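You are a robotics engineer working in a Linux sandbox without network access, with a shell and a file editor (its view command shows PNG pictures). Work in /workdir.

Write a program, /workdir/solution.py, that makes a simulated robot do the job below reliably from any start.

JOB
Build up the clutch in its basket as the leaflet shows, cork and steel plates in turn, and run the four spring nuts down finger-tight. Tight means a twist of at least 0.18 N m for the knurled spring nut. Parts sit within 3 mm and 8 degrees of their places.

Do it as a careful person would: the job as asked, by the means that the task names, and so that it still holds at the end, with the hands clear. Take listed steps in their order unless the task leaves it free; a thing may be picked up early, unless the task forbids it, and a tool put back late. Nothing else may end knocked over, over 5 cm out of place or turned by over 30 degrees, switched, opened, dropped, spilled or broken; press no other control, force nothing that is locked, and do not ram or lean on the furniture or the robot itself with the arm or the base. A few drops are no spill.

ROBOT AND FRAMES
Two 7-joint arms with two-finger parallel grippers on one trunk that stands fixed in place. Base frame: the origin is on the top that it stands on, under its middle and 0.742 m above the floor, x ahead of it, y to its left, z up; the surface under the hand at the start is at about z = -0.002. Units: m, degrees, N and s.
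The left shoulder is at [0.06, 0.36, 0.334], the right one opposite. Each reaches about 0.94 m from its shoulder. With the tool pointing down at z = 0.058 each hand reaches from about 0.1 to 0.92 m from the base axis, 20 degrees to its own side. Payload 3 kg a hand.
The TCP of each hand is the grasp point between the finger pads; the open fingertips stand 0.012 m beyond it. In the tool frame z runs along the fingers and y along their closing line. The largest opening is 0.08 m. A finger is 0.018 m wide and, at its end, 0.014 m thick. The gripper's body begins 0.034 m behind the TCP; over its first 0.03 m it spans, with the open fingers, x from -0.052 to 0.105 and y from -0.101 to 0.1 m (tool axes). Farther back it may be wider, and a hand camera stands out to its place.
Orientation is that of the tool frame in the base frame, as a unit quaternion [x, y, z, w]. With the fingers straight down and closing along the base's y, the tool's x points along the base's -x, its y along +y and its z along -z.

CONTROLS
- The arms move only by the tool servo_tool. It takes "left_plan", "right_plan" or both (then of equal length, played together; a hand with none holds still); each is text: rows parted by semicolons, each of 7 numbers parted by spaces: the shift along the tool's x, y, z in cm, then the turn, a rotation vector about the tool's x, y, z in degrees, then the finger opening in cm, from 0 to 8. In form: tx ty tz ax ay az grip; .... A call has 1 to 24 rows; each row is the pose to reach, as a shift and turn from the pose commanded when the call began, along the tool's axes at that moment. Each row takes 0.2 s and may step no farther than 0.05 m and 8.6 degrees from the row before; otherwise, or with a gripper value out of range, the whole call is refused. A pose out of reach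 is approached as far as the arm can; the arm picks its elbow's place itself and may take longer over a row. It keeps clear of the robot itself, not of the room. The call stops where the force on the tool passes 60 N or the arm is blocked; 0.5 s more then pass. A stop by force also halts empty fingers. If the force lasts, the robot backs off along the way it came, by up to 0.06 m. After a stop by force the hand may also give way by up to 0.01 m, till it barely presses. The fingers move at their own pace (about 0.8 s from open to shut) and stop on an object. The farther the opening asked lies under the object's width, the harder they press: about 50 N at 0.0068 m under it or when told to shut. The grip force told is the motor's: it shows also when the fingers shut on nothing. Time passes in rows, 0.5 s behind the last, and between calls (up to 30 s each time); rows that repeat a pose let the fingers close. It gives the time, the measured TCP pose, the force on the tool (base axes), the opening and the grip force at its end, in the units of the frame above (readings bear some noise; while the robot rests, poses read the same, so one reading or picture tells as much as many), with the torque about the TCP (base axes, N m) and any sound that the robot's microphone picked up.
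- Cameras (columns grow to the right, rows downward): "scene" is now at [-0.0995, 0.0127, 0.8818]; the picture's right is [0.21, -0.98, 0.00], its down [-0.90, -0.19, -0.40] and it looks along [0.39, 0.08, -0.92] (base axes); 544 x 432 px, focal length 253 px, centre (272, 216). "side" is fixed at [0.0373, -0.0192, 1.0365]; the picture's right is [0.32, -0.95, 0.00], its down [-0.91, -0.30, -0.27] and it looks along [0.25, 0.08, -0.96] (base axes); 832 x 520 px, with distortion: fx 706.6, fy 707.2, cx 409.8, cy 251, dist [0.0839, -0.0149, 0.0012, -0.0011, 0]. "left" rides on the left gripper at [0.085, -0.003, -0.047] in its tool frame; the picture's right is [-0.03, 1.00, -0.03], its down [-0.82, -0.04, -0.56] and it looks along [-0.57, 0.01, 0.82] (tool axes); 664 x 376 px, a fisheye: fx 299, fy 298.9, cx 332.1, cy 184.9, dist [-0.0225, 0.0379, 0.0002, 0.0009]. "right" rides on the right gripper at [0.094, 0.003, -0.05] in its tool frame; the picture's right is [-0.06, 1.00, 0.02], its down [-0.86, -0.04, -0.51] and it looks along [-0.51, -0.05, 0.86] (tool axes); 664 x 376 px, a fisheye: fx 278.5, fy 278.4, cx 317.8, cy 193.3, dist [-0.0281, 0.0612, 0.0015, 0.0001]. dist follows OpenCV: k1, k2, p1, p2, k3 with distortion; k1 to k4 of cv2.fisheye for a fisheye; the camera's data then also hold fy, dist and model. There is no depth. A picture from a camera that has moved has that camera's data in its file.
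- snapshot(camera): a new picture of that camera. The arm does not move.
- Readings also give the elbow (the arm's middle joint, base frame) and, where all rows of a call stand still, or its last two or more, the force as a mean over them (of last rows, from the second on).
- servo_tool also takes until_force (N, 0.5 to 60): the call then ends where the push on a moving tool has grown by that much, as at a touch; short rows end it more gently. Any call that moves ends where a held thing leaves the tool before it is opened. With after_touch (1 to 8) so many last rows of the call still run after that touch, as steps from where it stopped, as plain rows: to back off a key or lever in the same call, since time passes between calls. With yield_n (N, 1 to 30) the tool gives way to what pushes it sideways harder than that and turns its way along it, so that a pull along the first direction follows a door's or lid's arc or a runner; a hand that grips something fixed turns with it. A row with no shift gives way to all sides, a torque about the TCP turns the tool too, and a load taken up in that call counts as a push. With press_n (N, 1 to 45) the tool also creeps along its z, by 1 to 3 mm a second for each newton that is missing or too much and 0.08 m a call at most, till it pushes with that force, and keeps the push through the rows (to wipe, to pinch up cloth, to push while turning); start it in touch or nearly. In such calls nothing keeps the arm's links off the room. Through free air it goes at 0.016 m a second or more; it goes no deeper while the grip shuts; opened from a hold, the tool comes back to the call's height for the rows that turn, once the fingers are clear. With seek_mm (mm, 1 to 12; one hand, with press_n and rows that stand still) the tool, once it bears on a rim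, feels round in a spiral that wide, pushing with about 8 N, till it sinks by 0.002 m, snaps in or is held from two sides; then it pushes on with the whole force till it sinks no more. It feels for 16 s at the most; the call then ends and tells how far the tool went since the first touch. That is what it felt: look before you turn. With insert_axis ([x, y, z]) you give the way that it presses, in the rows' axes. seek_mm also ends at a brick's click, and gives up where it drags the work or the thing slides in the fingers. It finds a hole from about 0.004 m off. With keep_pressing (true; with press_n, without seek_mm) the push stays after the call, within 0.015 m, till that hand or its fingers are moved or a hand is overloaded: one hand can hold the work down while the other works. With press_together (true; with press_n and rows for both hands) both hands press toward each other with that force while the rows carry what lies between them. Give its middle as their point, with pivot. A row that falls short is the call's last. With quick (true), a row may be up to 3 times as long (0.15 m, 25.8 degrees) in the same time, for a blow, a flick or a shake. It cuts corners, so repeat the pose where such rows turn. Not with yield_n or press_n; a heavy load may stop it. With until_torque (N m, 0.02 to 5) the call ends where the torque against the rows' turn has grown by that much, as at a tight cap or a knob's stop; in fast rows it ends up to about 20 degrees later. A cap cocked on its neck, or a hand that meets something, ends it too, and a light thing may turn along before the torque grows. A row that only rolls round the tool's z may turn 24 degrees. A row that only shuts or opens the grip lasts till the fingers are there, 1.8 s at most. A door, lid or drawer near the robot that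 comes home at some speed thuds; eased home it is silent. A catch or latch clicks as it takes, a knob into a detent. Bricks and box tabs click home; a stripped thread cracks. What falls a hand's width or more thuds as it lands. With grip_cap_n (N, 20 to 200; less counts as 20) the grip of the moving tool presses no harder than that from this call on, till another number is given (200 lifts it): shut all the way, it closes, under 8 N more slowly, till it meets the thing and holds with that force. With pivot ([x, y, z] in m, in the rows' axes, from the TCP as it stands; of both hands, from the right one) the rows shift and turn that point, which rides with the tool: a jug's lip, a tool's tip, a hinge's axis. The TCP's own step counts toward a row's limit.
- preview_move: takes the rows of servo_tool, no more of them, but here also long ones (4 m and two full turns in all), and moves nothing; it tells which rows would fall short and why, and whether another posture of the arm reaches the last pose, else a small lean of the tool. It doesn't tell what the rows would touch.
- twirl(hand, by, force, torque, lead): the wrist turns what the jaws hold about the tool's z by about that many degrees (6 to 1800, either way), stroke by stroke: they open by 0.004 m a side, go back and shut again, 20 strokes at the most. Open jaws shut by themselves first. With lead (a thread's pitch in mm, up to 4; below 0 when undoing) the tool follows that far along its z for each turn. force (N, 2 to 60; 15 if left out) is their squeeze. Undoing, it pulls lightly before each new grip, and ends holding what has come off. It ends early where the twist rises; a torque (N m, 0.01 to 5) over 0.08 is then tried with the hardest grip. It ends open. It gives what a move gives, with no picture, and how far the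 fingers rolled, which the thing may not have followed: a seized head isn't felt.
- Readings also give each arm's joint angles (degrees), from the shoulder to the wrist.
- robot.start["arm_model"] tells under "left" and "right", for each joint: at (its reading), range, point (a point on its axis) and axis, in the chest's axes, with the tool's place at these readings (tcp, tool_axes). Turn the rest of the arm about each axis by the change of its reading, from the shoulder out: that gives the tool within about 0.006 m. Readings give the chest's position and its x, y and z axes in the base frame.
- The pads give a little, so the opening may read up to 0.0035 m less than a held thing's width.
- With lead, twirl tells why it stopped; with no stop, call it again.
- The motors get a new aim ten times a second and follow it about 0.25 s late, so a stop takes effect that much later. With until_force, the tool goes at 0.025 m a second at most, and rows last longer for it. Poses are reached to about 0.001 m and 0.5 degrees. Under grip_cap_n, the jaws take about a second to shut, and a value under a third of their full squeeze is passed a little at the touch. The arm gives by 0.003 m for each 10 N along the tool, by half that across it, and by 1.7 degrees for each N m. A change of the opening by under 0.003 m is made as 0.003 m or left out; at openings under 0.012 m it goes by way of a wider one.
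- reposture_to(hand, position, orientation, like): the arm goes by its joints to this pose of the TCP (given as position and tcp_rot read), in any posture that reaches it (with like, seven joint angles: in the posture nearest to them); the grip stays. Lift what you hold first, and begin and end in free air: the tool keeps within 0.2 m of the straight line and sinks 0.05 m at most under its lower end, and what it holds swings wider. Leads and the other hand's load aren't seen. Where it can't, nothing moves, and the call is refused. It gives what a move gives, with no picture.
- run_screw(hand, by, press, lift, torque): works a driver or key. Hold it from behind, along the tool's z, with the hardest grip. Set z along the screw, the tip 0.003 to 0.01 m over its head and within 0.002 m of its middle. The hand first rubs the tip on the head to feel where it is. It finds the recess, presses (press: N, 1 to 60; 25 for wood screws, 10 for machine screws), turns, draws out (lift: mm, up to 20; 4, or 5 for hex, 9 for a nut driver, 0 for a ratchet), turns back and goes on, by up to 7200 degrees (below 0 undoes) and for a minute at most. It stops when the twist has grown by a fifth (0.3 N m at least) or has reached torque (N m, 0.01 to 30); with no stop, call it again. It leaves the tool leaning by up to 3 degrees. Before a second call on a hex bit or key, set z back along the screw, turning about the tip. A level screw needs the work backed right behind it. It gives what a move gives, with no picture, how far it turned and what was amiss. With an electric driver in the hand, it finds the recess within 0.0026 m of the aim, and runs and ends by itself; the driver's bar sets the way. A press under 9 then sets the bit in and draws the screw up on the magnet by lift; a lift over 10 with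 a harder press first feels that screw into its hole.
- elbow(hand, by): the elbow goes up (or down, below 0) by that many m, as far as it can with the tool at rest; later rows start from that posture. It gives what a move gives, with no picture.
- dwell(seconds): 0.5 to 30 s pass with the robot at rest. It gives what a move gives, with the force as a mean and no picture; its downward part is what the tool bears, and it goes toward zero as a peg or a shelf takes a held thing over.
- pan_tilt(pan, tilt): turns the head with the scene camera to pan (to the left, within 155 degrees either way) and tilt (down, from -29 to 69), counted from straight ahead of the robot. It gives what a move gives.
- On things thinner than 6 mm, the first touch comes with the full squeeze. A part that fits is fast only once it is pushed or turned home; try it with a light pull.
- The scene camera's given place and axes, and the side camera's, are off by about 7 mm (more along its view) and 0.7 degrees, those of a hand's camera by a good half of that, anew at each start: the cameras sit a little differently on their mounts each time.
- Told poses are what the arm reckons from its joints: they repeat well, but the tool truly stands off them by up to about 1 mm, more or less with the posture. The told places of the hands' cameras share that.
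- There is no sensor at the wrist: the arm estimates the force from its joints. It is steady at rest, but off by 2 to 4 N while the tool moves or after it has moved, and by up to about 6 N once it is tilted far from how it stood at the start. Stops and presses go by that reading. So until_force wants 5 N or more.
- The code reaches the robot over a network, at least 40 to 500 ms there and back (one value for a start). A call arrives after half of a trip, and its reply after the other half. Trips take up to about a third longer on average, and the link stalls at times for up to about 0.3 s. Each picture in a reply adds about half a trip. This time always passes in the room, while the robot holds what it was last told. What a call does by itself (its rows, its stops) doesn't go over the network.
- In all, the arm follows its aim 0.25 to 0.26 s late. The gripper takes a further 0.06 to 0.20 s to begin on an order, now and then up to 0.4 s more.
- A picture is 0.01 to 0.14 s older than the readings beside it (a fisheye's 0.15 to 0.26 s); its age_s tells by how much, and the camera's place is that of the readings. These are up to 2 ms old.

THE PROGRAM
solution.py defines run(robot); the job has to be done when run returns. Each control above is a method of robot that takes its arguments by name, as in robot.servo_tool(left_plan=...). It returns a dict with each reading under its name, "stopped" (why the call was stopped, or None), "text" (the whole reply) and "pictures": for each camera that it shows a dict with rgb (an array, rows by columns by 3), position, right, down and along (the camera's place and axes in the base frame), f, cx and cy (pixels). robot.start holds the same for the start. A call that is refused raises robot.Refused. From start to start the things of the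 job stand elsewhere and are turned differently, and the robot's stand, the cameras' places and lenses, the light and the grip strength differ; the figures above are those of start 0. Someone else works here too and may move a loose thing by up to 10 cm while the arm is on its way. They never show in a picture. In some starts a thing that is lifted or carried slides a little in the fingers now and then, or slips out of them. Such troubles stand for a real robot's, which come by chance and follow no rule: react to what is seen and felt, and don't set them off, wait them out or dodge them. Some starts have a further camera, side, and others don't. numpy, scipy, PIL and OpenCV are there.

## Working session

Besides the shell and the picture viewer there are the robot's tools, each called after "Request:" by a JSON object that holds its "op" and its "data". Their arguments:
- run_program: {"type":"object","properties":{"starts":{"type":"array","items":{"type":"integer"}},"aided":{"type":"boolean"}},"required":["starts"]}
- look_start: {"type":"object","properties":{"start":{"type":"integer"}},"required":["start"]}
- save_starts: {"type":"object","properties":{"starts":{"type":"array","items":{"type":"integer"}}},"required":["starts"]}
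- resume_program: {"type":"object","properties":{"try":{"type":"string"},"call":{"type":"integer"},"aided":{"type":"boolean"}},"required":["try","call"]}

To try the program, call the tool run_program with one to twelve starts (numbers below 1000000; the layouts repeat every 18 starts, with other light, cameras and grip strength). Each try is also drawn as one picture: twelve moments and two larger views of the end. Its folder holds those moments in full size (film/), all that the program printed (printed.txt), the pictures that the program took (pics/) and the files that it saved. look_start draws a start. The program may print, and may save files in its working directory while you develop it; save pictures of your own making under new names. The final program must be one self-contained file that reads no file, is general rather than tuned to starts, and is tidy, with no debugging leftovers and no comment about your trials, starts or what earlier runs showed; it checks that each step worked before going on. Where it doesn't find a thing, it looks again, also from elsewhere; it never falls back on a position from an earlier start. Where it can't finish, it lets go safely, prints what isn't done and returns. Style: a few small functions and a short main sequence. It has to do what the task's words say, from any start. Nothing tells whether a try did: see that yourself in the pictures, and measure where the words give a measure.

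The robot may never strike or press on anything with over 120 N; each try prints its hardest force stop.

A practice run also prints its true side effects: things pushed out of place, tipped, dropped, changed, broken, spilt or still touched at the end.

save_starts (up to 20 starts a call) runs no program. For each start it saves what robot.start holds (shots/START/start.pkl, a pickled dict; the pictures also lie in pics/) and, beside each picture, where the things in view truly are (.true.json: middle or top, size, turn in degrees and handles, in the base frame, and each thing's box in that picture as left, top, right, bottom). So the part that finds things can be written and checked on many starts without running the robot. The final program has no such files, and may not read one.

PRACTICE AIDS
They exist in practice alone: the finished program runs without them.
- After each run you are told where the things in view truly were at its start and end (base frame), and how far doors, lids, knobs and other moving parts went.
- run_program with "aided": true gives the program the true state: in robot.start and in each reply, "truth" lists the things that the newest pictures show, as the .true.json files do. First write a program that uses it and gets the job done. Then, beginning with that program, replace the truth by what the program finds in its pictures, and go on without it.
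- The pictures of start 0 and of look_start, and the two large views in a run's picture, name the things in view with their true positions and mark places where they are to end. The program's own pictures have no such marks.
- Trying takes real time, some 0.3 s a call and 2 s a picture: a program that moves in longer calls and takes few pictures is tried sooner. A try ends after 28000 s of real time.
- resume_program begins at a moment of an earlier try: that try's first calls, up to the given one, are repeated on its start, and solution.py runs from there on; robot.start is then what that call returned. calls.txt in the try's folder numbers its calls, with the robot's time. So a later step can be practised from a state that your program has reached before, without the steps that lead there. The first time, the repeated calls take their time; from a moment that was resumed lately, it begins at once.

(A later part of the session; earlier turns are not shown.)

View /workdir/v/a.png

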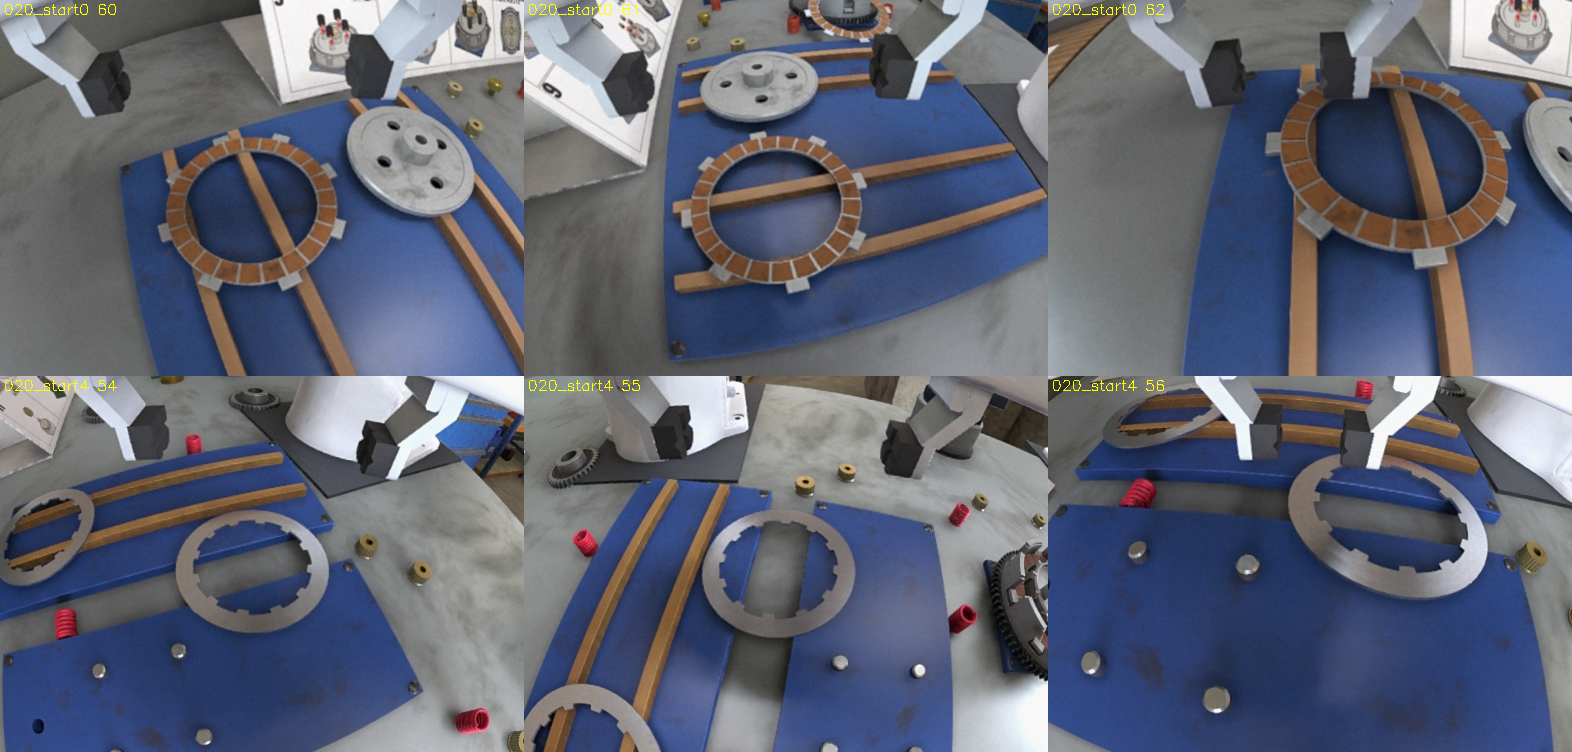

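```bash
cd /workdir && wc -l src/*.py dev/*.py && cat src/10_head.py src/20_camera.py src/30_models.py
```

```text
   108 src/10_head.py
   152 src/20_camera.py
   156 src/30_models.py
   127 src/40_fit.py
   101 src/45_find.py
   177 src/50_arm.py
   133 src/60_bench.py
   185 src/70_handle.py
    36 dev/base0.py
    94 dev/cam0.py
    52 dev/collect.py
    54 dev/data.py
    13 dev/mont.py
  1139 dev/sol.py
    32 dev/spy.py
     9 dev/t1.py
    28 dev/t10.py
    15 dev/t11.py
     8 dev/t12.py
    23 dev/t2.py
    34 dev/t3.py
    13 dev/t4.py
    33 dev/t5.py
     9 dev/t6.py
    13 dev/t7.py
    14 dev/t8.py
    15 dev/t9.py
    11 dev/t_cal.py
     9 dev/t_cal2.py
    16 dev/t_cal3.py
    30 dev/t_cal4.py
    31 dev/test1.py
    41 dev/test1b.py
    21 dev/test2.py
    35 dev/test3.py
    30 dev/test4.py
    30 dev/test5.py
    25 dev/test6.py
    41 dev/test7.py
  3093 total
"""Builds up a multi-plate clutch in its basket and runs its spring nuts down.

Lengths are millimetres and angles are degrees; only the robot's interface uses metres.
"""
import copy
import itertools
from dataclasses import dataclass, field, replace

import cv2
import numpy as np
from numpy.lib.stride_tricks import sliding_window_view
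from scipy import ndimage
from scipy.optimize import least_squares
from scipy.spatial.transform import Rotation

cv2.setNumThreads(1)

UP = np.array([0.0, 0.0, 1.0])


class Trouble(Exception):
    """A step did not work."""


# ---------------------------------------------------------------- geometry

def unit(v):
    return v / (np.linalg.norm(v, axis=-1, keepdims=True) + 1e-12)


def toward(angle):
    """Level unit vector(s) at that azimuth."""
    a = np.radians(angle)
    return np.stack([np.cos(a), np.sin(a), np.zeros_like(a)], -1)


def azimuth(v):
    return np.degrees(np.arctan2(v[1], v[0]))


def wrap(angle, period=360):
    return (angle + period / 2) % period - period / 2


def apart(a, b):
    """Level distance."""
    return np.linalg.norm(np.asarray(a)[..., :2] - np.asarray(b)[..., :2], axis=-1)


def at_height(p, z):
    return np.array([p[0], p[1], z], float)


def grid(*axes):
    return np.stack(np.meshgrid(*axes, indexing="ij"), -1).reshape(-1, len(axes)).astype(float)


def turn(x=0.0, y=0.0, z=0.0):
    return Rotation.from_rotvec([x, y, z], degrees=True).as_matrix()


def turn_of(matrix):
    return Rotation.from_matrix(matrix).as_rotvec(degrees=True)


def downward(heading, pitch=0.0):
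    """Tool axes with the fingers down and the camera facing heading; pitch raises the camera."""
    return turn(z=heading) @ turn(y=180 + pitch)


@dataclass(frozen=True)
class Pose:
    p: np.ndarray
    R: np.ndarray = field(default_factory=lambda: np.eye(3))
    scale: float = 1.0

    def __call__(self, points):
        return self.p + self.scale * np.asarray(points, float) @ self.R.T

    def __matmul__(self, other):
        return Pose(self(other.p), self.R @ other.R, self.scale * other.scale)

    def inverse(self):
        return Pose(-self.p @ self.R / self.scale, self.R.T, 1 / self.scale)

    def shifted(self, by):
        return replace(self, p=self.p + by)

    def spun(self, angle):
        return replace(self, R=self.R @ turn(z=angle))

    @property
    def heading(self):
        return azimuth(self.R[:, 1]) - 90

    @property
    def tilt(self):
        return np.degrees(np.arccos(np.clip(self.R[2, 2], -1, 1)))


def angle_between(a, b):
    return np.linalg.norm(turn_of(a.R.T @ b.R))


def by_score(result):
    return result[-1]


# ---------------------------------------------------------------- hand cameras

LUMA_CHROMA = np.array([[0.33, 0.34, 0.33], [0.8, -0.8, 0.0], [0.4, 0.4, -0.8]], np.float32)
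FINGER_PIECES = [[(0, 10), (15, 10), (15, -6), (0, -14)],
                 [(15, -6), (7, -6), (16, -24), (28, -22)],
                 [(28, -22), (12, -22), (0, -45), (28, -45)]]


def grain_of(colours):
    """Edge directions as doubled angles, each of a length that tends to 1 for a clear edge."""
    tones = cv2.GaussianBlur(colours @ LUMA_CHROMA.T, (0, 0), 0.7)
    slope = ((np.gradient(tones, axis=0) + 1j * np.gradient(tones, axis=1)) ** 2).sum(-1)
    return slope / (abs(slope) + 60)


class View:
    """A picture of a hand's fisheye camera and the pose it was taken from."""

    def __init__(self, picture, tool, opening):
        self.rgb, self.tool, self.opening = picture["rgb"], tool, opening
        axes = np.array([picture["right"], picture["down"], picture["along"]]).T
        self.told = Pose(np.array(picture["position"]) * 1000, turn(*turn_of(axes)))
        self.eye = self.told
        self.focal = np.array([picture["f"], picture.get("fy", picture["f"])])
        self.centre = np.array([picture["cx"], picture["cy"]])
        self.lens = [*picture["dist"][::-1], 1.0]
        self.free = np.ones(self.rgb.shape[:2], np.uint8)

    def correct(self, mount, gains):
        """Applies the camera's true mount and white balance, and masks the fingers."""
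        self.eye = self.told @ mount
        self.rgb = np.clip(self.rgb * gains + 0.5, 0, 255 * gains.min()).astype(np.uint8)
        rows, columns = np.indices(self.free.shape)
        self.free[np.hypot(columns - self.centre[0], rows - self.centre[1]) > 305] = 0
        for side, piece in itertools.product((-1, 1), FINGER_PIECES):
            self.hide(self.tool([(x, side * (self.opening / 2 + y), z) for y, z in piece for x in (-10, 10)]))
        return self

    def hide(self, points):
        cv2.fillConvexPoly(self.free, cv2.convexHull(self.project(points).round().astype(np.int32)), 0)

    def project(self, points):
        q = (points - self.eye.p) @ self.eye.R
        across = np.hypot(q[..., 0], q[..., 1]) + 1e-9
        angle = np.arctan2(across, q[..., 2])
        return q[..., :2] * (angle * np.polyval(self.lens, angle ** 2) / across)[..., None] * self.focal + self.centre

    def rays(self, pixels):
        """Directions in the camera's own axes."""
        m = (pixels - self.centre) / self.focal
        table = np.linspace(0, 1.6, 800)
        angle = np.interp(np.linalg.norm(m, axis=-1), table * np.polyval(self.lens, table ** 2), table)[..., None]
        return np.concatenate([unit(m) * np.sin(angle), np.cos(angle)], -1)

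    def colours(self, pixels):
        return cv2.remap(self.rgb, pixels.astype(np.float32), None, cv2.INTER_CUBIC,
                         borderMode=cv2.BORDER_REPLICATE).astype(np.float32)

    def sees(self, pixels):
        flat = pixels.astype(np.float32).reshape(-1, pixels.shape[-2], 2)
        return cv2.remap(self.free, flat, None, cv2.INTER_NEAREST).reshape(pixels.shape[:-1]) > 0

    def edges(self, points, tangents, reach):
        """For each model point the best edge across it: its pixel, normal and a weight from 0 to 1."""
        pixels = self.project(points)
        along = unit(self.project(points + 0.1 * tangents) - pixels)
        normal = along[:, ::-1] * [1, -1]
        steps = np.arange(-reach - 1, reach + 1.1, 0.5)
        line = pixels[:, None] + steps[:, None] * normal[:, None]
        profile = np.mean([self.colours(line + k * along[:, None]) for k in (-1, 0, 1)], 0) @ LUMA_CHROMA.T
        slope = np.linalg.norm(profile[:, 2:] - profile[:, :-2], axis=-1)
        slope = ndimage.gaussian_filter1d(slope, 0.6, axis=1)
        before, middle, after = slope[:, :-2], slope[:, 1:-1], slope[:, 2:]
        peaks = middle * (middle >= before) * (middle > after)
        best = np.arange(len(points)), np.argmax(np.sqrt(peaks) * np.exp(-(steps[2:-2] / reach) ** 2), 1)
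        bend = np.minimum(before[best] + after[best] - 2 * middle[best], -1e-3)
        offset = steps[2:-2][best[1]] + np.clip(0.25 * (before[best] - after[best]) / bend, -0.5, 0.5)
        found = pixels + offset[:, None] * normal
        weight = np.clip((peaks[best] - 3) / 9, 0, 1) * self.sees(pixels) * self.sees(found)
        return found, normal, weight


def matched_rays(views):
    """Rays to the same feature in two views, as arrays: first view, its ray, second view, its ray."""
    sift = cv2.SIFT_create(1200, contrastThreshold=0.02, enable_precise_upscale=True)
    features = []
    for view in views:
        keys, codes = sift.detectAndCompute(cv2.cvtColor(view.rgb, cv2.COLOR_RGB2GRAY), None)
        features.append((np.array([k.pt for k in keys]), np.sqrt(codes / codes.sum(1, keepdims=True))))
    rows = []
    for (i, (pa, ca)), (j, (pb, cb)) in itertools.combinations(enumerate(features), 2):
        rows += [(i, *pa[m.queryIdx], j, *pb[m.trainIdx])
                 for m, second in cv2.BFMatcher().knnMatch(ca, cb, k=2) if m.distance < 0.8 * second.distance]
    rows = np.array(rows)
    rows = rows[apart(rows[:, 1:3], rows[:, 4:]) > 3]
    return rows[:, 0].astype(int), views[0].rays(rows[:, 1:3]), rows[:, 3].astype(int), views[0].rays(rows[:, 4:])


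def cross_rays(eyes, matches):
    """How many pixels each pair of rays misses by, where they meet, and the sine of their angle."""
    places, axes = np.array([e.p for e in eyes]), np.array([e.R for e in eyes])
    i, a, j, b = matches
    a, b, base = np.einsum("nij,nj->ni", axes[i], a), np.einsum("nij,nj->ni", axes[j], b), places[j] - places[i]
    na, nb, both = np.cross(base, a), np.cross(base, b), np.cross(a, b)
    miss = 290 * (na * b).sum(1) / np.sqrt((na ** 2 + nb ** 2).sum(1) + 1e-9)
    sine = np.linalg.norm(both, axis=1) + 1e-9
    return miss, places[i] + a * ((nb * both).sum(1) / sine ** 2)[:, None], sine


def pad_edges():
    """Edges of the fully opened finger pads, in the tool's axes."""
    return join(*[line for s in (-1, 1) for line in (segment((9, 49.2 * s, -3), (9, 49.2 * s, 7), 6),
                                                      segment((9, 42 * s, 9.3), (9, 47 * s, 9.3), 6))])


def calibrate(views):
    """The camera's true mount and white balance from overlapping views, and a point cloud of the bench."""
    def mount(x):
        return Pose(x[:3], turn(*x[3:]))

    def ray_misses(x):
        return cross_rays([v.told @ mount(x) for v in views], matches)[0]

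    def on_tool(x):
        riding.eye = seat @ mount(x)
        return riding

    matches, x = matched_rays(views), np.zeros(6)
    for tolerance in (3, 1, 0.4):
        x = least_squares(ray_misses, x, loss="cauchy", f_scale=tolerance).x

    seats = [v.tool.inverse() @ v.told for v in views]
    seat = Pose(np.mean([s.p for s in seats], 0), Rotation.from_matrix([s.R for s in seats]).mean().as_matrix())
    riding = copy.copy(views[0])
    riding.rgb = (sum(v.rgb.astype(np.uint16) for v in views) // len(views)).astype(np.uint8)
    points, tangents = pad_edges()

    def all_misses(x):
        rays = ray_misses(x) / 0.4
        pads = weight * ((on_tool(x).project(points) - found) * normal).sum(1)
        return np.r_[np.sign(rays) * np.sqrt(np.log1p(rays ** 2) * 60 / len(rays)), 3 * pads]

    for reach in (14, 5, 3):
        found, normal, weight = on_tool(x).edges(points, tangents, reach)
        x = least_squares(all_misses, x).x
    miss, cloud, sine = cross_rays([v.told @ mount(x) for v in views], matches)
    pixels = np.concatenate([v.rgb[::8, 60:-60:8].reshape(-1, 3) for v in views]).astype(float)
    pixels = pixels[(pixels.min(1) > 60) & (pixels.max(1) < 240) & (pixels.max(1) < 1.6 * pixels.min(1))]
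    grey = np.median(pixels / pixels.mean(1, keepdims=True), 0)
    return mount(x), grey.min() / grey, cloud[(abs(miss) < 0.7) & (sine > 0.25)]


# ---------------------------------------------------------------- shapes of the parts
# An outline gives points on a part's visible edges and their tangents, for an eye in the part's
# own frame: z along its axis, zero at its underside. All of it grows with the kit's scale.

TRAY_TOP, RAIL_TOP, PEG_TOP = 15.0, 19.0, 22.0
RING_OUT, RING_IN = 49.7, 38.0
TAB_OUT, TOOTH_IN = 55.5, 34.7
CORK_TOP, STEEL_TOP = 3.0, 2.0
PLATE_FACE, PLATE_RIM, BOSS_TOP, BOSS_RADIUS = 4.8, 5.5, 16.6, 13.2
WALL_IN, WALL_OUT, WALL_TOP = 51.8, 55.5, 44.0
HUB_FLOOR, HUB_TOP = 27.0, 40.0
POST_CIRCLE, POST_TOP, STUD_TOP = 27.7, 63.0, 76.0
SPRING_RADIUS, SPRING_TOP = 7.75, 20.0
NUT_RADIUS, NUT_TOP = 8.4, 11.0
HEAD_RADIUS, STEM_RADIUS, STEM_TOP, BUTTON_TOP = 9.3, 3.85, 10.5, 20.0


def join(*outlines):
    return tuple(np.concatenate(column) for column in zip(*outlines))


def segment(a, b, count):
    return np.linspace(a, b, count), np.tile(unit(np.subtract(b, a)), (count, 1))


def arc(radius, z, angles, centre=(0, 0, 0)):
    angles = np.ravel(angles).astype(float)
    return radius * toward(angles) + z * UP + centre, toward(angles + 90)


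def circle(radius, z, count, centre=(0, 0, 0)):
    return arc(radius, z, (np.arange(count) + 0.5) * 360 / count, centre)


def repeated(count, *outlines):
    points, tangents = join(*outlines)
    return join(*[(points @ R.T, tangents @ R.T) for R in (turn(z=k * 360 / count) for k in range(count))])


def rim(radius, low, high, angles, eye, inner=False):
    """Where a round wall meets what lies behind it: its foot where the wall shows, else its top."""
    points, tangents = arc(radius, high, angles)
    points[(toward(np.ravel(angles)) @ eye > radius) != inner, 2] = low
    return points, tangents


def flanks(radius, low, high, count, eye, centre=(0, 0, 0)):
    sight = eye - centre
    half = np.degrees(np.arccos(min(radius / np.hypot(*sight[:2]), 1)))
    feet = radius * toward(azimuth(sight) + np.array([-half, half])) + centre
    return join(*[segment(foot + low * UP, foot + high * UP, count) for foot in feet])


def spokes(period, offsets):
    return np.add.outer(np.arange(0, 360, period), offsets)


CORK_MARKS = repeated(8, segment((TAB_OUT, -3.5, 2.3), (TAB_OUT, 3.5, 2.3), 3),
                      *[segment((51.7, y, 2.3), (53.8, y, 2.3), 2) for y in (-5.6, 5.6)])
STEEL_MARKS = repeated(12, segment((TOOTH_IN, -1.6, STEEL_TOP), (TOOTH_IN, 1.6, STEEL_TOP), 2),
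                       arc(RING_IN, STEEL_TOP, [12, 18]),
                       *[segment((36.3, y, 1.5), (37, y, 1.5), 1) for y in (-3.6, 3.6)])
PLATE_MARKS = repeated(4, circle(5.15, PLATE_FACE, 12, (POST_CIRCLE, 0, 0)))
BASKET_MARKS = repeated(8, arc(WALL_IN, WALL_TOP, np.arange(12.5, 35, 5)), arc(WALL_OUT, WALL_TOP, np.arange(12.5, 35, 5)),
                        *[segment((52.3, y, WALL_TOP), (53.7, y, WALL_TOP), 2) for y in (-8.2, 8.2)])


def cork_outline(eye):
    return join(CORK_MARKS, arc(RING_OUT, CORK_TOP, spokes(45, [10, 19, 26, 35])),
                rim(RING_IN, 0.7, 2.3, spokes(15, [7.5]), eye, inner=True))


def steel_outline(eye):
    return join(STEEL_MARKS, circle(RING_OUT, STEEL_TOP, 48))


def plate_outline(eye):
    return join(PLATE_MARKS, rim(RING_OUT, 0.5, PLATE_RIM - 0.5, spokes(10, [5]), eye), circle(4.5, BOSS_TOP, 12))


def basket_outline(eye):
    posts = [flanks(4.5, HUB_TOP + 3, POST_TOP - 3, 5, eye, POST_CIRCLE * toward(a)) for a in range(0, 360, 90)]
    return join(BASKET_MARKS, repeated(6, segment((-3, 9.3, HUB_TOP), (3, 9.3, HUB_TOP), 3)), *posts)


def turned_outline(eye, drums, bore=None):
    """The visible edges of stacked drums, each given as radius, foot and top."""
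    pieces = [circle(bore, z, 16) for z, shows in ((0, eye[2] < 0), (drums[-1][2], eye[2] > drums[-1][2])) if bore and shows]
    for radius, low, high in drums:
        pieces.append(flanks(radius, low + 1.5, high - 1.5, int((high - low) / 2.5), eye))
        for z, shows in ((low, eye[2] < low), (high, eye[2] > high)):
            near_side = azimuth(eye) + np.linspace(-72, 72, round(1.1 * radius))
            pieces.append(circle(radius, z, round(2.4 * radius)) if shows else arc(radius, z, near_side))
    points, tangents = join(*pieces)
    sight = points[:, None] + unit(eye - points)[:, None] * np.arange(1, 25)[:, None]
    hidden = np.any([(apart(sight, (0, 0)) < radius - 0.3) & (sight[..., 2] > low) & (sight[..., 2] < high)
                     for radius, low, high in drums], (0, 2))
    return points[~hidden], tangents[~hidden]


def spring_outline(eye):
    return turned_outline(eye, [(7.4, 1.1, 19.1)], 5.4)


def nut_outline(eye):
    return turned_outline(eye, [(8.1, -0.5, NUT_TOP)], 2.8)


def button_outline(eye):
    return turned_outline(eye, [(3.7, 0.4, 11.0), (9.0, 11.0, 19.3)])


@dataclass(frozen=True, eq=False)
class Kind:
    """A sort of part. The jaws close across span (from its axis), with their tips at level.

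    Over the basket it may be let go once its underside is lower than caught.
    """
    name: str
    outline: object
    radius: float
    height: float
    span: tuple
    level: float
    caught: float
    period: float = 15
    marks: tuple = None


CORK = Kind("cork plate", cork_outline, TAB_OUT, CORK_TOP, (37.0, TAB_OUT), -2.0, 48, 45, CORK_MARKS)
STEEL = Kind("steel plate", steel_outline, RING_OUT, STEEL_TOP, (TOOTH_IN, RING_OUT), -2.0, 48, 30, STEEL_MARKS)
PLATE = Kind("pressure plate", plate_outline, RING_OUT, PLATE_RIM, (-BOSS_RADIUS, BOSS_RADIUS), 7.5, 42, 90, PLATE_MARKS)
BUTTON = Kind("thrust button", button_outline, HEAD_RADIUS, BUTTON_TOP, (-HEAD_RADIUS, HEAD_RADIUS), 12.5, 50)
SPRING = Kind("spring", spring_outline, SPRING_RADIUS, SPRING_TOP, (-SPRING_RADIUS, SPRING_RADIUS), 10.0, 58)
NUT = Kind("spring nut", nut_outline, NUT_RADIUS, NUT_TOP, (-NUT_RADIUS, NUT_RADIUS), 4.5, 72.5)


@dataclass(eq=False)
class Part:
    kind: Kind
    pose: Pose
    score: float = 20.0

    @property
    def middle(self):
        return self.pose([0, 0, self.kind.height / 2])

    def hull(self):
        return self.pose(np.concatenate([circle(self.kind.radius, z, 24)[0] for z in (0, self.kind.height)]))

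    def covers(self, points, margin):
        """Which points lie under or over it."""
        distance = apart(points, self.middle)
        return (distance > self.kind.span[0] * self.pose.scale - margin) & (distance < apart(self.hull(), self.middle).max() + margin)
```

```bash
cd /workdir && cat src/40_fit.py src/45_find.py
```

```text
# ---------------------------------------------------------------- measuring

def nudged(pose, step):
    return Pose(pose.p + step[:3], turn(*step[3:6]) @ pose.R, pose.scale * (1 + step[6]))


def fit(views, outline, pose, shift=(5, 5, 5), lean=0.0, spin=10.0, grow=0.0, reaches=(5, 3, 2, 2)):
    """Moves a pose until the outline lies on the views' edges, about as far as the bounds allow.

    Gives the pose and the share of the outline that was found.
    """
    bounds = np.array([*shift, lean, lean, spin, grow]) + 1e-6
    probes = np.diag([0.1] * 6 + [0.001])
    moved, support = np.zeros(7), 0.0
    for reach in reaches:
        rows, seen = [], 0
        for view in views:
            points, tangents = outline(pose.inverse()(view.eye.p))
            pixels = view.project(pose(points))
            found, normal, weight = view.edges(pose(points), tangents @ pose.R.T, reach)
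            slopes = [((view.project(nudged(pose, d)(points)) - pixels) * normal).sum(1) / d.sum() for d in probes]
            rows.append(np.column_stack([*slopes, ((found - pixels) * normal).sum(1), weight]))
            seen += max(view.sees(pixels).sum(), 0.3 * len(points))
        rows = np.concatenate(rows)
        slopes, miss, weight = rows[:, :7], rows[:, 7], rows[:, 8]
        step = np.zeros(7)
        for tolerance in np.geomspace(reach, 0.5, 6):
            trust = weight / (1 + ((miss - slopes @ step) / tolerance) ** 2)
            step = np.linalg.solve(slopes.T * trust @ slopes + np.diag(bounds ** -2),
                                   slopes.T @ (trust * miss) - moved / bounds ** 2)
        pose, moved = nudged(pose, step), moved + step
        support = (weight * np.exp(-(miss - slopes @ step) ** 2)).sum() / seen
    return pose, support


def search(views, guesses, reach):
    """The guess of a small part whose outline follows the views' edges best, shifted by up to reach."""
    shifts = grid(*[np.arange(-r, r + 0.1, 0.8) for r in reach])
    middle, scores = guesses[0].middle, np.zeros((len(guesses), len(shifts)), np.float32)
    for view in views:
        moves = (view.project(middle + shifts) - view.project(middle)).round().astype(int)
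        far = abs(moves).max()
        corner = view.project(middle).round() - far - 60
        patch = corner + np.dstack(np.indices((2 * far + 121,) * 2))
        grain = ndimage.gaussian_filter(grain_of(110 * np.log(view.colours(patch) + 25)), 0.6)
        windows = sliding_window_view(grain * view.sees(patch), (2 * far + 1,) * 2)
        for score, guess in zip(scores, guesses):
            points, tangents = guess.kind.outline(guess.pose.inverse()(view.eye.p))
            pixels = view.project(guess.pose(points))
            along = unit(view.project(guess.pose(points + 0.1 * tangents)) - pixels) @ [1, 1j]
            cells = np.clip(pixels - corner - far + 0.5, 0, 120).astype(int)
            match = -np.tensordot(along ** -2, windows[*cells.T], 1).real - 0.2 * view.sees(pixels).sum()
            score += match[*(moves + far).T] / len(views)
    best, shift = np.unravel_index(np.argmax(scores), scores.shape)
    return Part(guesses[best].kind, guesses[best].pose.shifted(shifts[shift]), scores.max())


def tints(colours):
    """How warm, how red and how blue each colour is, from 0 to 1."""
    red, green, blue = np.moveaxis(colours, -1, 0)
    warmth, redness = (red - blue) / (red + blue + 20), (red - green) / (red + green + 20)
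    return np.clip([(warmth - 0.05) / 0.08, (redness - 0.15) / 0.1, (-warmth - 0.12) / 0.1], 0, 1)


class Chart:
    """A level grid on which views are laid out as seen from above."""

    def __init__(self, low, high, pitch):
        self.low, self.pitch = np.array(low[:2], float), pitch
        self.xy = np.stack(np.meshgrid(*[np.arange(a, b, pitch, dtype=float) for a, b in zip(low[:2], high[:2])],
                                       indexing="ij"), -1)

    def picture(self, view, z):
        """The view's colours on the grid at that height, and where they are of use."""
        pixels = view.project(np.dstack([self.xy, np.full(self.xy.shape[:2], z)]))
        return view.colours(pixels), view.sees(pixels) & (apart(self.xy, view.eye.p) < 1.7 * (view.eye.p[2] - z))

    def cells(self, points):
        index = np.round((np.asarray(points)[..., :2] - self.low) / self.pitch).astype(int)
        return tuple(np.moveaxis(np.clip(index, 0, np.array(self.xy.shape[:2]) - 1), -1, 0))

    def grain(self, views, z):
        """Edge directions that the views agree on at that height, as doubled angles."""
        total, count = 0, 0.5
        for view in views:
            colours, good = self.picture(view, z)
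            total, count = total + good * grain_of(colours), count + good
        return total / count

    def vote(self, views, z):
        """The tints at that height, averaged over the views."""
        total, count = 0, 0
        for view in views:
            colours, good = self.picture(view, z)
            total, count = total + good * tints(colours), count + good
        return total / np.maximum(count, 2.5)

    def peaks(self, score, spacing, least):
        tops = (score == ndimage.maximum_filter(score, int(2 * spacing / self.pitch))) & (score > least)
        return sorted(zip(score[tops], self.xy[tops]), key=lambda top: -top[0])

    def circles(self, grain, radii):
        """How well circles of these radii about each cell follow the grain."""
        span = np.arange(-int(64 / self.pitch), int(64 / self.pitch) + 1) * self.pitch
        around = np.add.outer(span, 1j * span)
        band = sum(np.exp(-((abs(around) - r) / self.pitch) ** 2) for r in radii)
        kernel = band * np.exp(2j * np.angle(around)) / band.sum()
        return sum(cv2.filter2D(part(grain).astype(np.float32), -1, part(kernel)) for part in (np.real, np.imag))

    def best_turn(self, grain, marks, centre, period, scales):
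        """The pose about centre at which the marks follow the grain best, and how well."""
        points, tangents = (v[:, 0] + 1j * v[:, 1] for v in marks)
        shifts = np.add.outer([-1, 0, 1], [-1j, 0, 1j]).ravel() * self.pitch
        angle, scale, shift = (a.reshape(-1, 1) for a in np.meshgrid(np.arange(0, period, 1.5), scales, shifts))
        spin = np.exp(1j * np.radians(angle))
        placed = complex(*centre[:2]) + shift + scale * spin * points
        score = -(grain[self.cells(np.dstack([placed.real, placed.imag]))] / (spin * tangents) ** 2).real.mean(1)
        k = np.argmax(score)
        return Pose(centre + [shift[k, 0].real, shift[k, 0].imag, 0], turn(z=angle[k, 0]), scale[k, 0]), score[k]


def facing(views, point, most=5):
    """The nearest views that show the point."""
    showing = [v for v in views if v.sees(v.project(point[None]))[0]]
    return sorted(showing or views, key=lambda v: np.linalg.norm(v.eye.p - point))[:most]


# ---------------------------------------------------------------- finding things

BENCH_AREA = (20, -500), (620, 520)
FAINT, SURE = 6.0, 10.0


def find_basket(views, cloud):
    """The basket's pose: on the table top, with a post on its x axis, at the kit's scale."""
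    chart = Chart(*BENCH_AREA, 1.5)
    racked = np.median(cloud[abs(cloud[:, 2] - 15) < 35, 2])
    grain = chart.grain(views, racked)
    scale = max(np.arange(0.92, 1.15, 0.02), key=lambda k: sum(
        score for score, _ in chart.peaks(chart.circles(grain, [RING_IN * k, RING_OUT * k]), 60, 0)[:5]))
    table = racked - RAIL_TOP - CORK_TOP
    grain = chart.grain(views, table + WALL_TOP * scale)
    rounds = chart.peaks(chart.circles(grain, [WALL_IN * scale, WALL_OUT * scale]), 60, 0)[:4]
    pose, score = max((chart.best_turn(grain, BASKET_MARKS, at_height(xy, table), 45, [scale]) for _, xy in rounds), key=by_score)
    if score < 0.25:
        raise Trouble("the basket is not in sight")
    return max((fit(facing(views, pose.p, 10), basket_outline, pose.spun(a), grow=0.03) for a in (0, 45, 90, 135)), key=by_score)[0]


class Leaflet:
    """The slanted sheet behind the work."""

    def __init__(self, cloud, basket):
        x, y, z = (cloud - basket.p).T
        points = cloud[(x > 120) & (x < 550) & (abs(y) < 300) & (z > 35)]
        self.slant = np.array([np.median(points[:, 0] - 0.6 * points[:, 2]), 0, 0.6])
        self.slant = least_squares(lambda slant: self.gap(points, slant), self.slant, loss="cauchy", f_scale=3).x
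        self.ends = np.percentile(points[abs(self.gap(points)) < 6, 1], [1, 99]) + [-30, 30]

    def gap(self, points, slant=None):
        """How far the points lie in front of its plane."""
        slant = self.slant if slant is None else slant
        return slant[0] + points[..., 1:] @ slant[1:] - points[..., 0]

    def covers(self, point):
        return self.gap(point) < 0 and self.ends[0] < point[1] < self.ends[1]


def find_plates(views, basket):
    """The loose cork, steel and pressure plates."""
    chart, found = Chart(*BENCH_AREA, 1.5), []
    for z in basket.p[2] + np.array([21.5]):
        grain = chart.grain(views, z)
        for _, xy in chart.peaks(chart.circles(grain, basket.scale * np.array([RING_IN, RING_OUT])), 30, 0.25):
            turns = {kind: chart.best_turn(grain, kind.marks, at_height(xy, z - 2.5), kind.period, [basket.scale])
                     for kind in (CORK, STEEL, PLATE)}
            kind = max(turns, key=lambda kind: turns[kind][1])
            pose, support = fit(facing(views, at_height(xy, z), 8), kind.outline, turns[kind][0])
            if support > 0.45 and apart(pose.p, basket.p) > 60:
                found.append(Part(kind, pose))
    return found


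def find_spots(views, basket, plates):
    """Small red or golden things, as rough guesses of springs and nuts."""
    chart, scores, reds = Chart(*BENCH_AREA, 2), [], []
    levels = basket.p[2] + np.arange(6, 27, 5)
    distance = np.hypot(*np.mgrid[-10:11, -10:11]) * chart.pitch
    covered = np.any([apart(chart.xy, plate.middle) < plate.kind.radius * basket.scale + 4 for plate in plates], 0)
    for z in levels:
        warm, red, _ = chart.vote(views, z)
        warm = ndimage.white_tophat(np.maximum(warm, covered), size=(19, 1))
        warm = ndimage.convolve(warm, (distance < 7) / (distance < 7).sum())
        scores.append(warm - 0.5 * ndimage.maximum_filter(warm, footprint=abs(distance - 18.5) < 1.5))
        reds.append(ndimage.uniform_filter(red, 5))
    spots = []
    for _, xy in chart.peaks(np.max(scores, 0), 12, 0.35):
        layer = np.argmax([score[chart.cells(xy)] for score in scores])
        kind = SPRING if reds[layer][chart.cells(xy)] > 0.4 else NUT
        spots.append(Part(kind, Pose(at_height(xy, levels[layer] - kind.height / 2), scale=basket.scale)))
    return spots


def identify(views, spot):
    """What small part is at a spot and how it lies."""
    lying = [turn(z=angle) @ turn(y=90) for angle in range(0, 360, 12)]
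    guesses = [Part(kind, Pose(spot.middle - axes[:, 2] * spot.pose.scale * kind.height / 2, axes, spot.pose.scale))
               for kind in ([SPRING] if spot.kind is SPRING else [NUT, BUTTON])
               for axes in [np.eye(3), *lying] + [turn(x=180)] * (kind is BUTTON)]
    part = search(views, guesses, (10, 10, 10))
    return replace(part, pose=fit(views, part.kind.outline, part.pose, (2, 2, 2), reaches=(3, 2, 2))[0])


def fixture_heights(chart, views, basket, parts):
    """A height map of the blue racks and tray with their rails and pegs, and of the basket."""
    covered = np.any([part.covers(chart.xy, 3) for part in parts], 0)
    smeared = np.any([part.covers(chart.xy, 20) for part in parts if not part.kind.marks], 0)
    warm, _, blue = chart.vote(views, basket.p[2] + RAIL_TOP)
    pegs = ndimage.binary_closing(blue > 0.6, iterations=3) & (warm + blue < 0.3) & ~covered
    rails = (warm > 0.3) & (blue < 0.15) & ~covered & ~smeared
    slabs = ndimage.binary_closing(chart.vote(views, basket.p[2] + 12)[2] > 0.5, iterations=2)
    heights = np.select([pegs, rails, slabs], [PEG_TOP, RAIL_TOP, TRAY_TOP], 0.0)
    towers = [(0 * UP, 66, 22), (0 * UP, WALL_OUT, WALL_TOP + 2), (0 * UP, BOSS_RADIUS, 67)]
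    for centre, radius, top in towers + [(POST_CIRCLE * toward(a), 9, STUD_TOP) for a in range(0, 360, 90)]:
        heights[apart(chart.xy, basket(centre)) < radius * basket.scale] = top * basket.scale
    return basket.p[2] + heights
```

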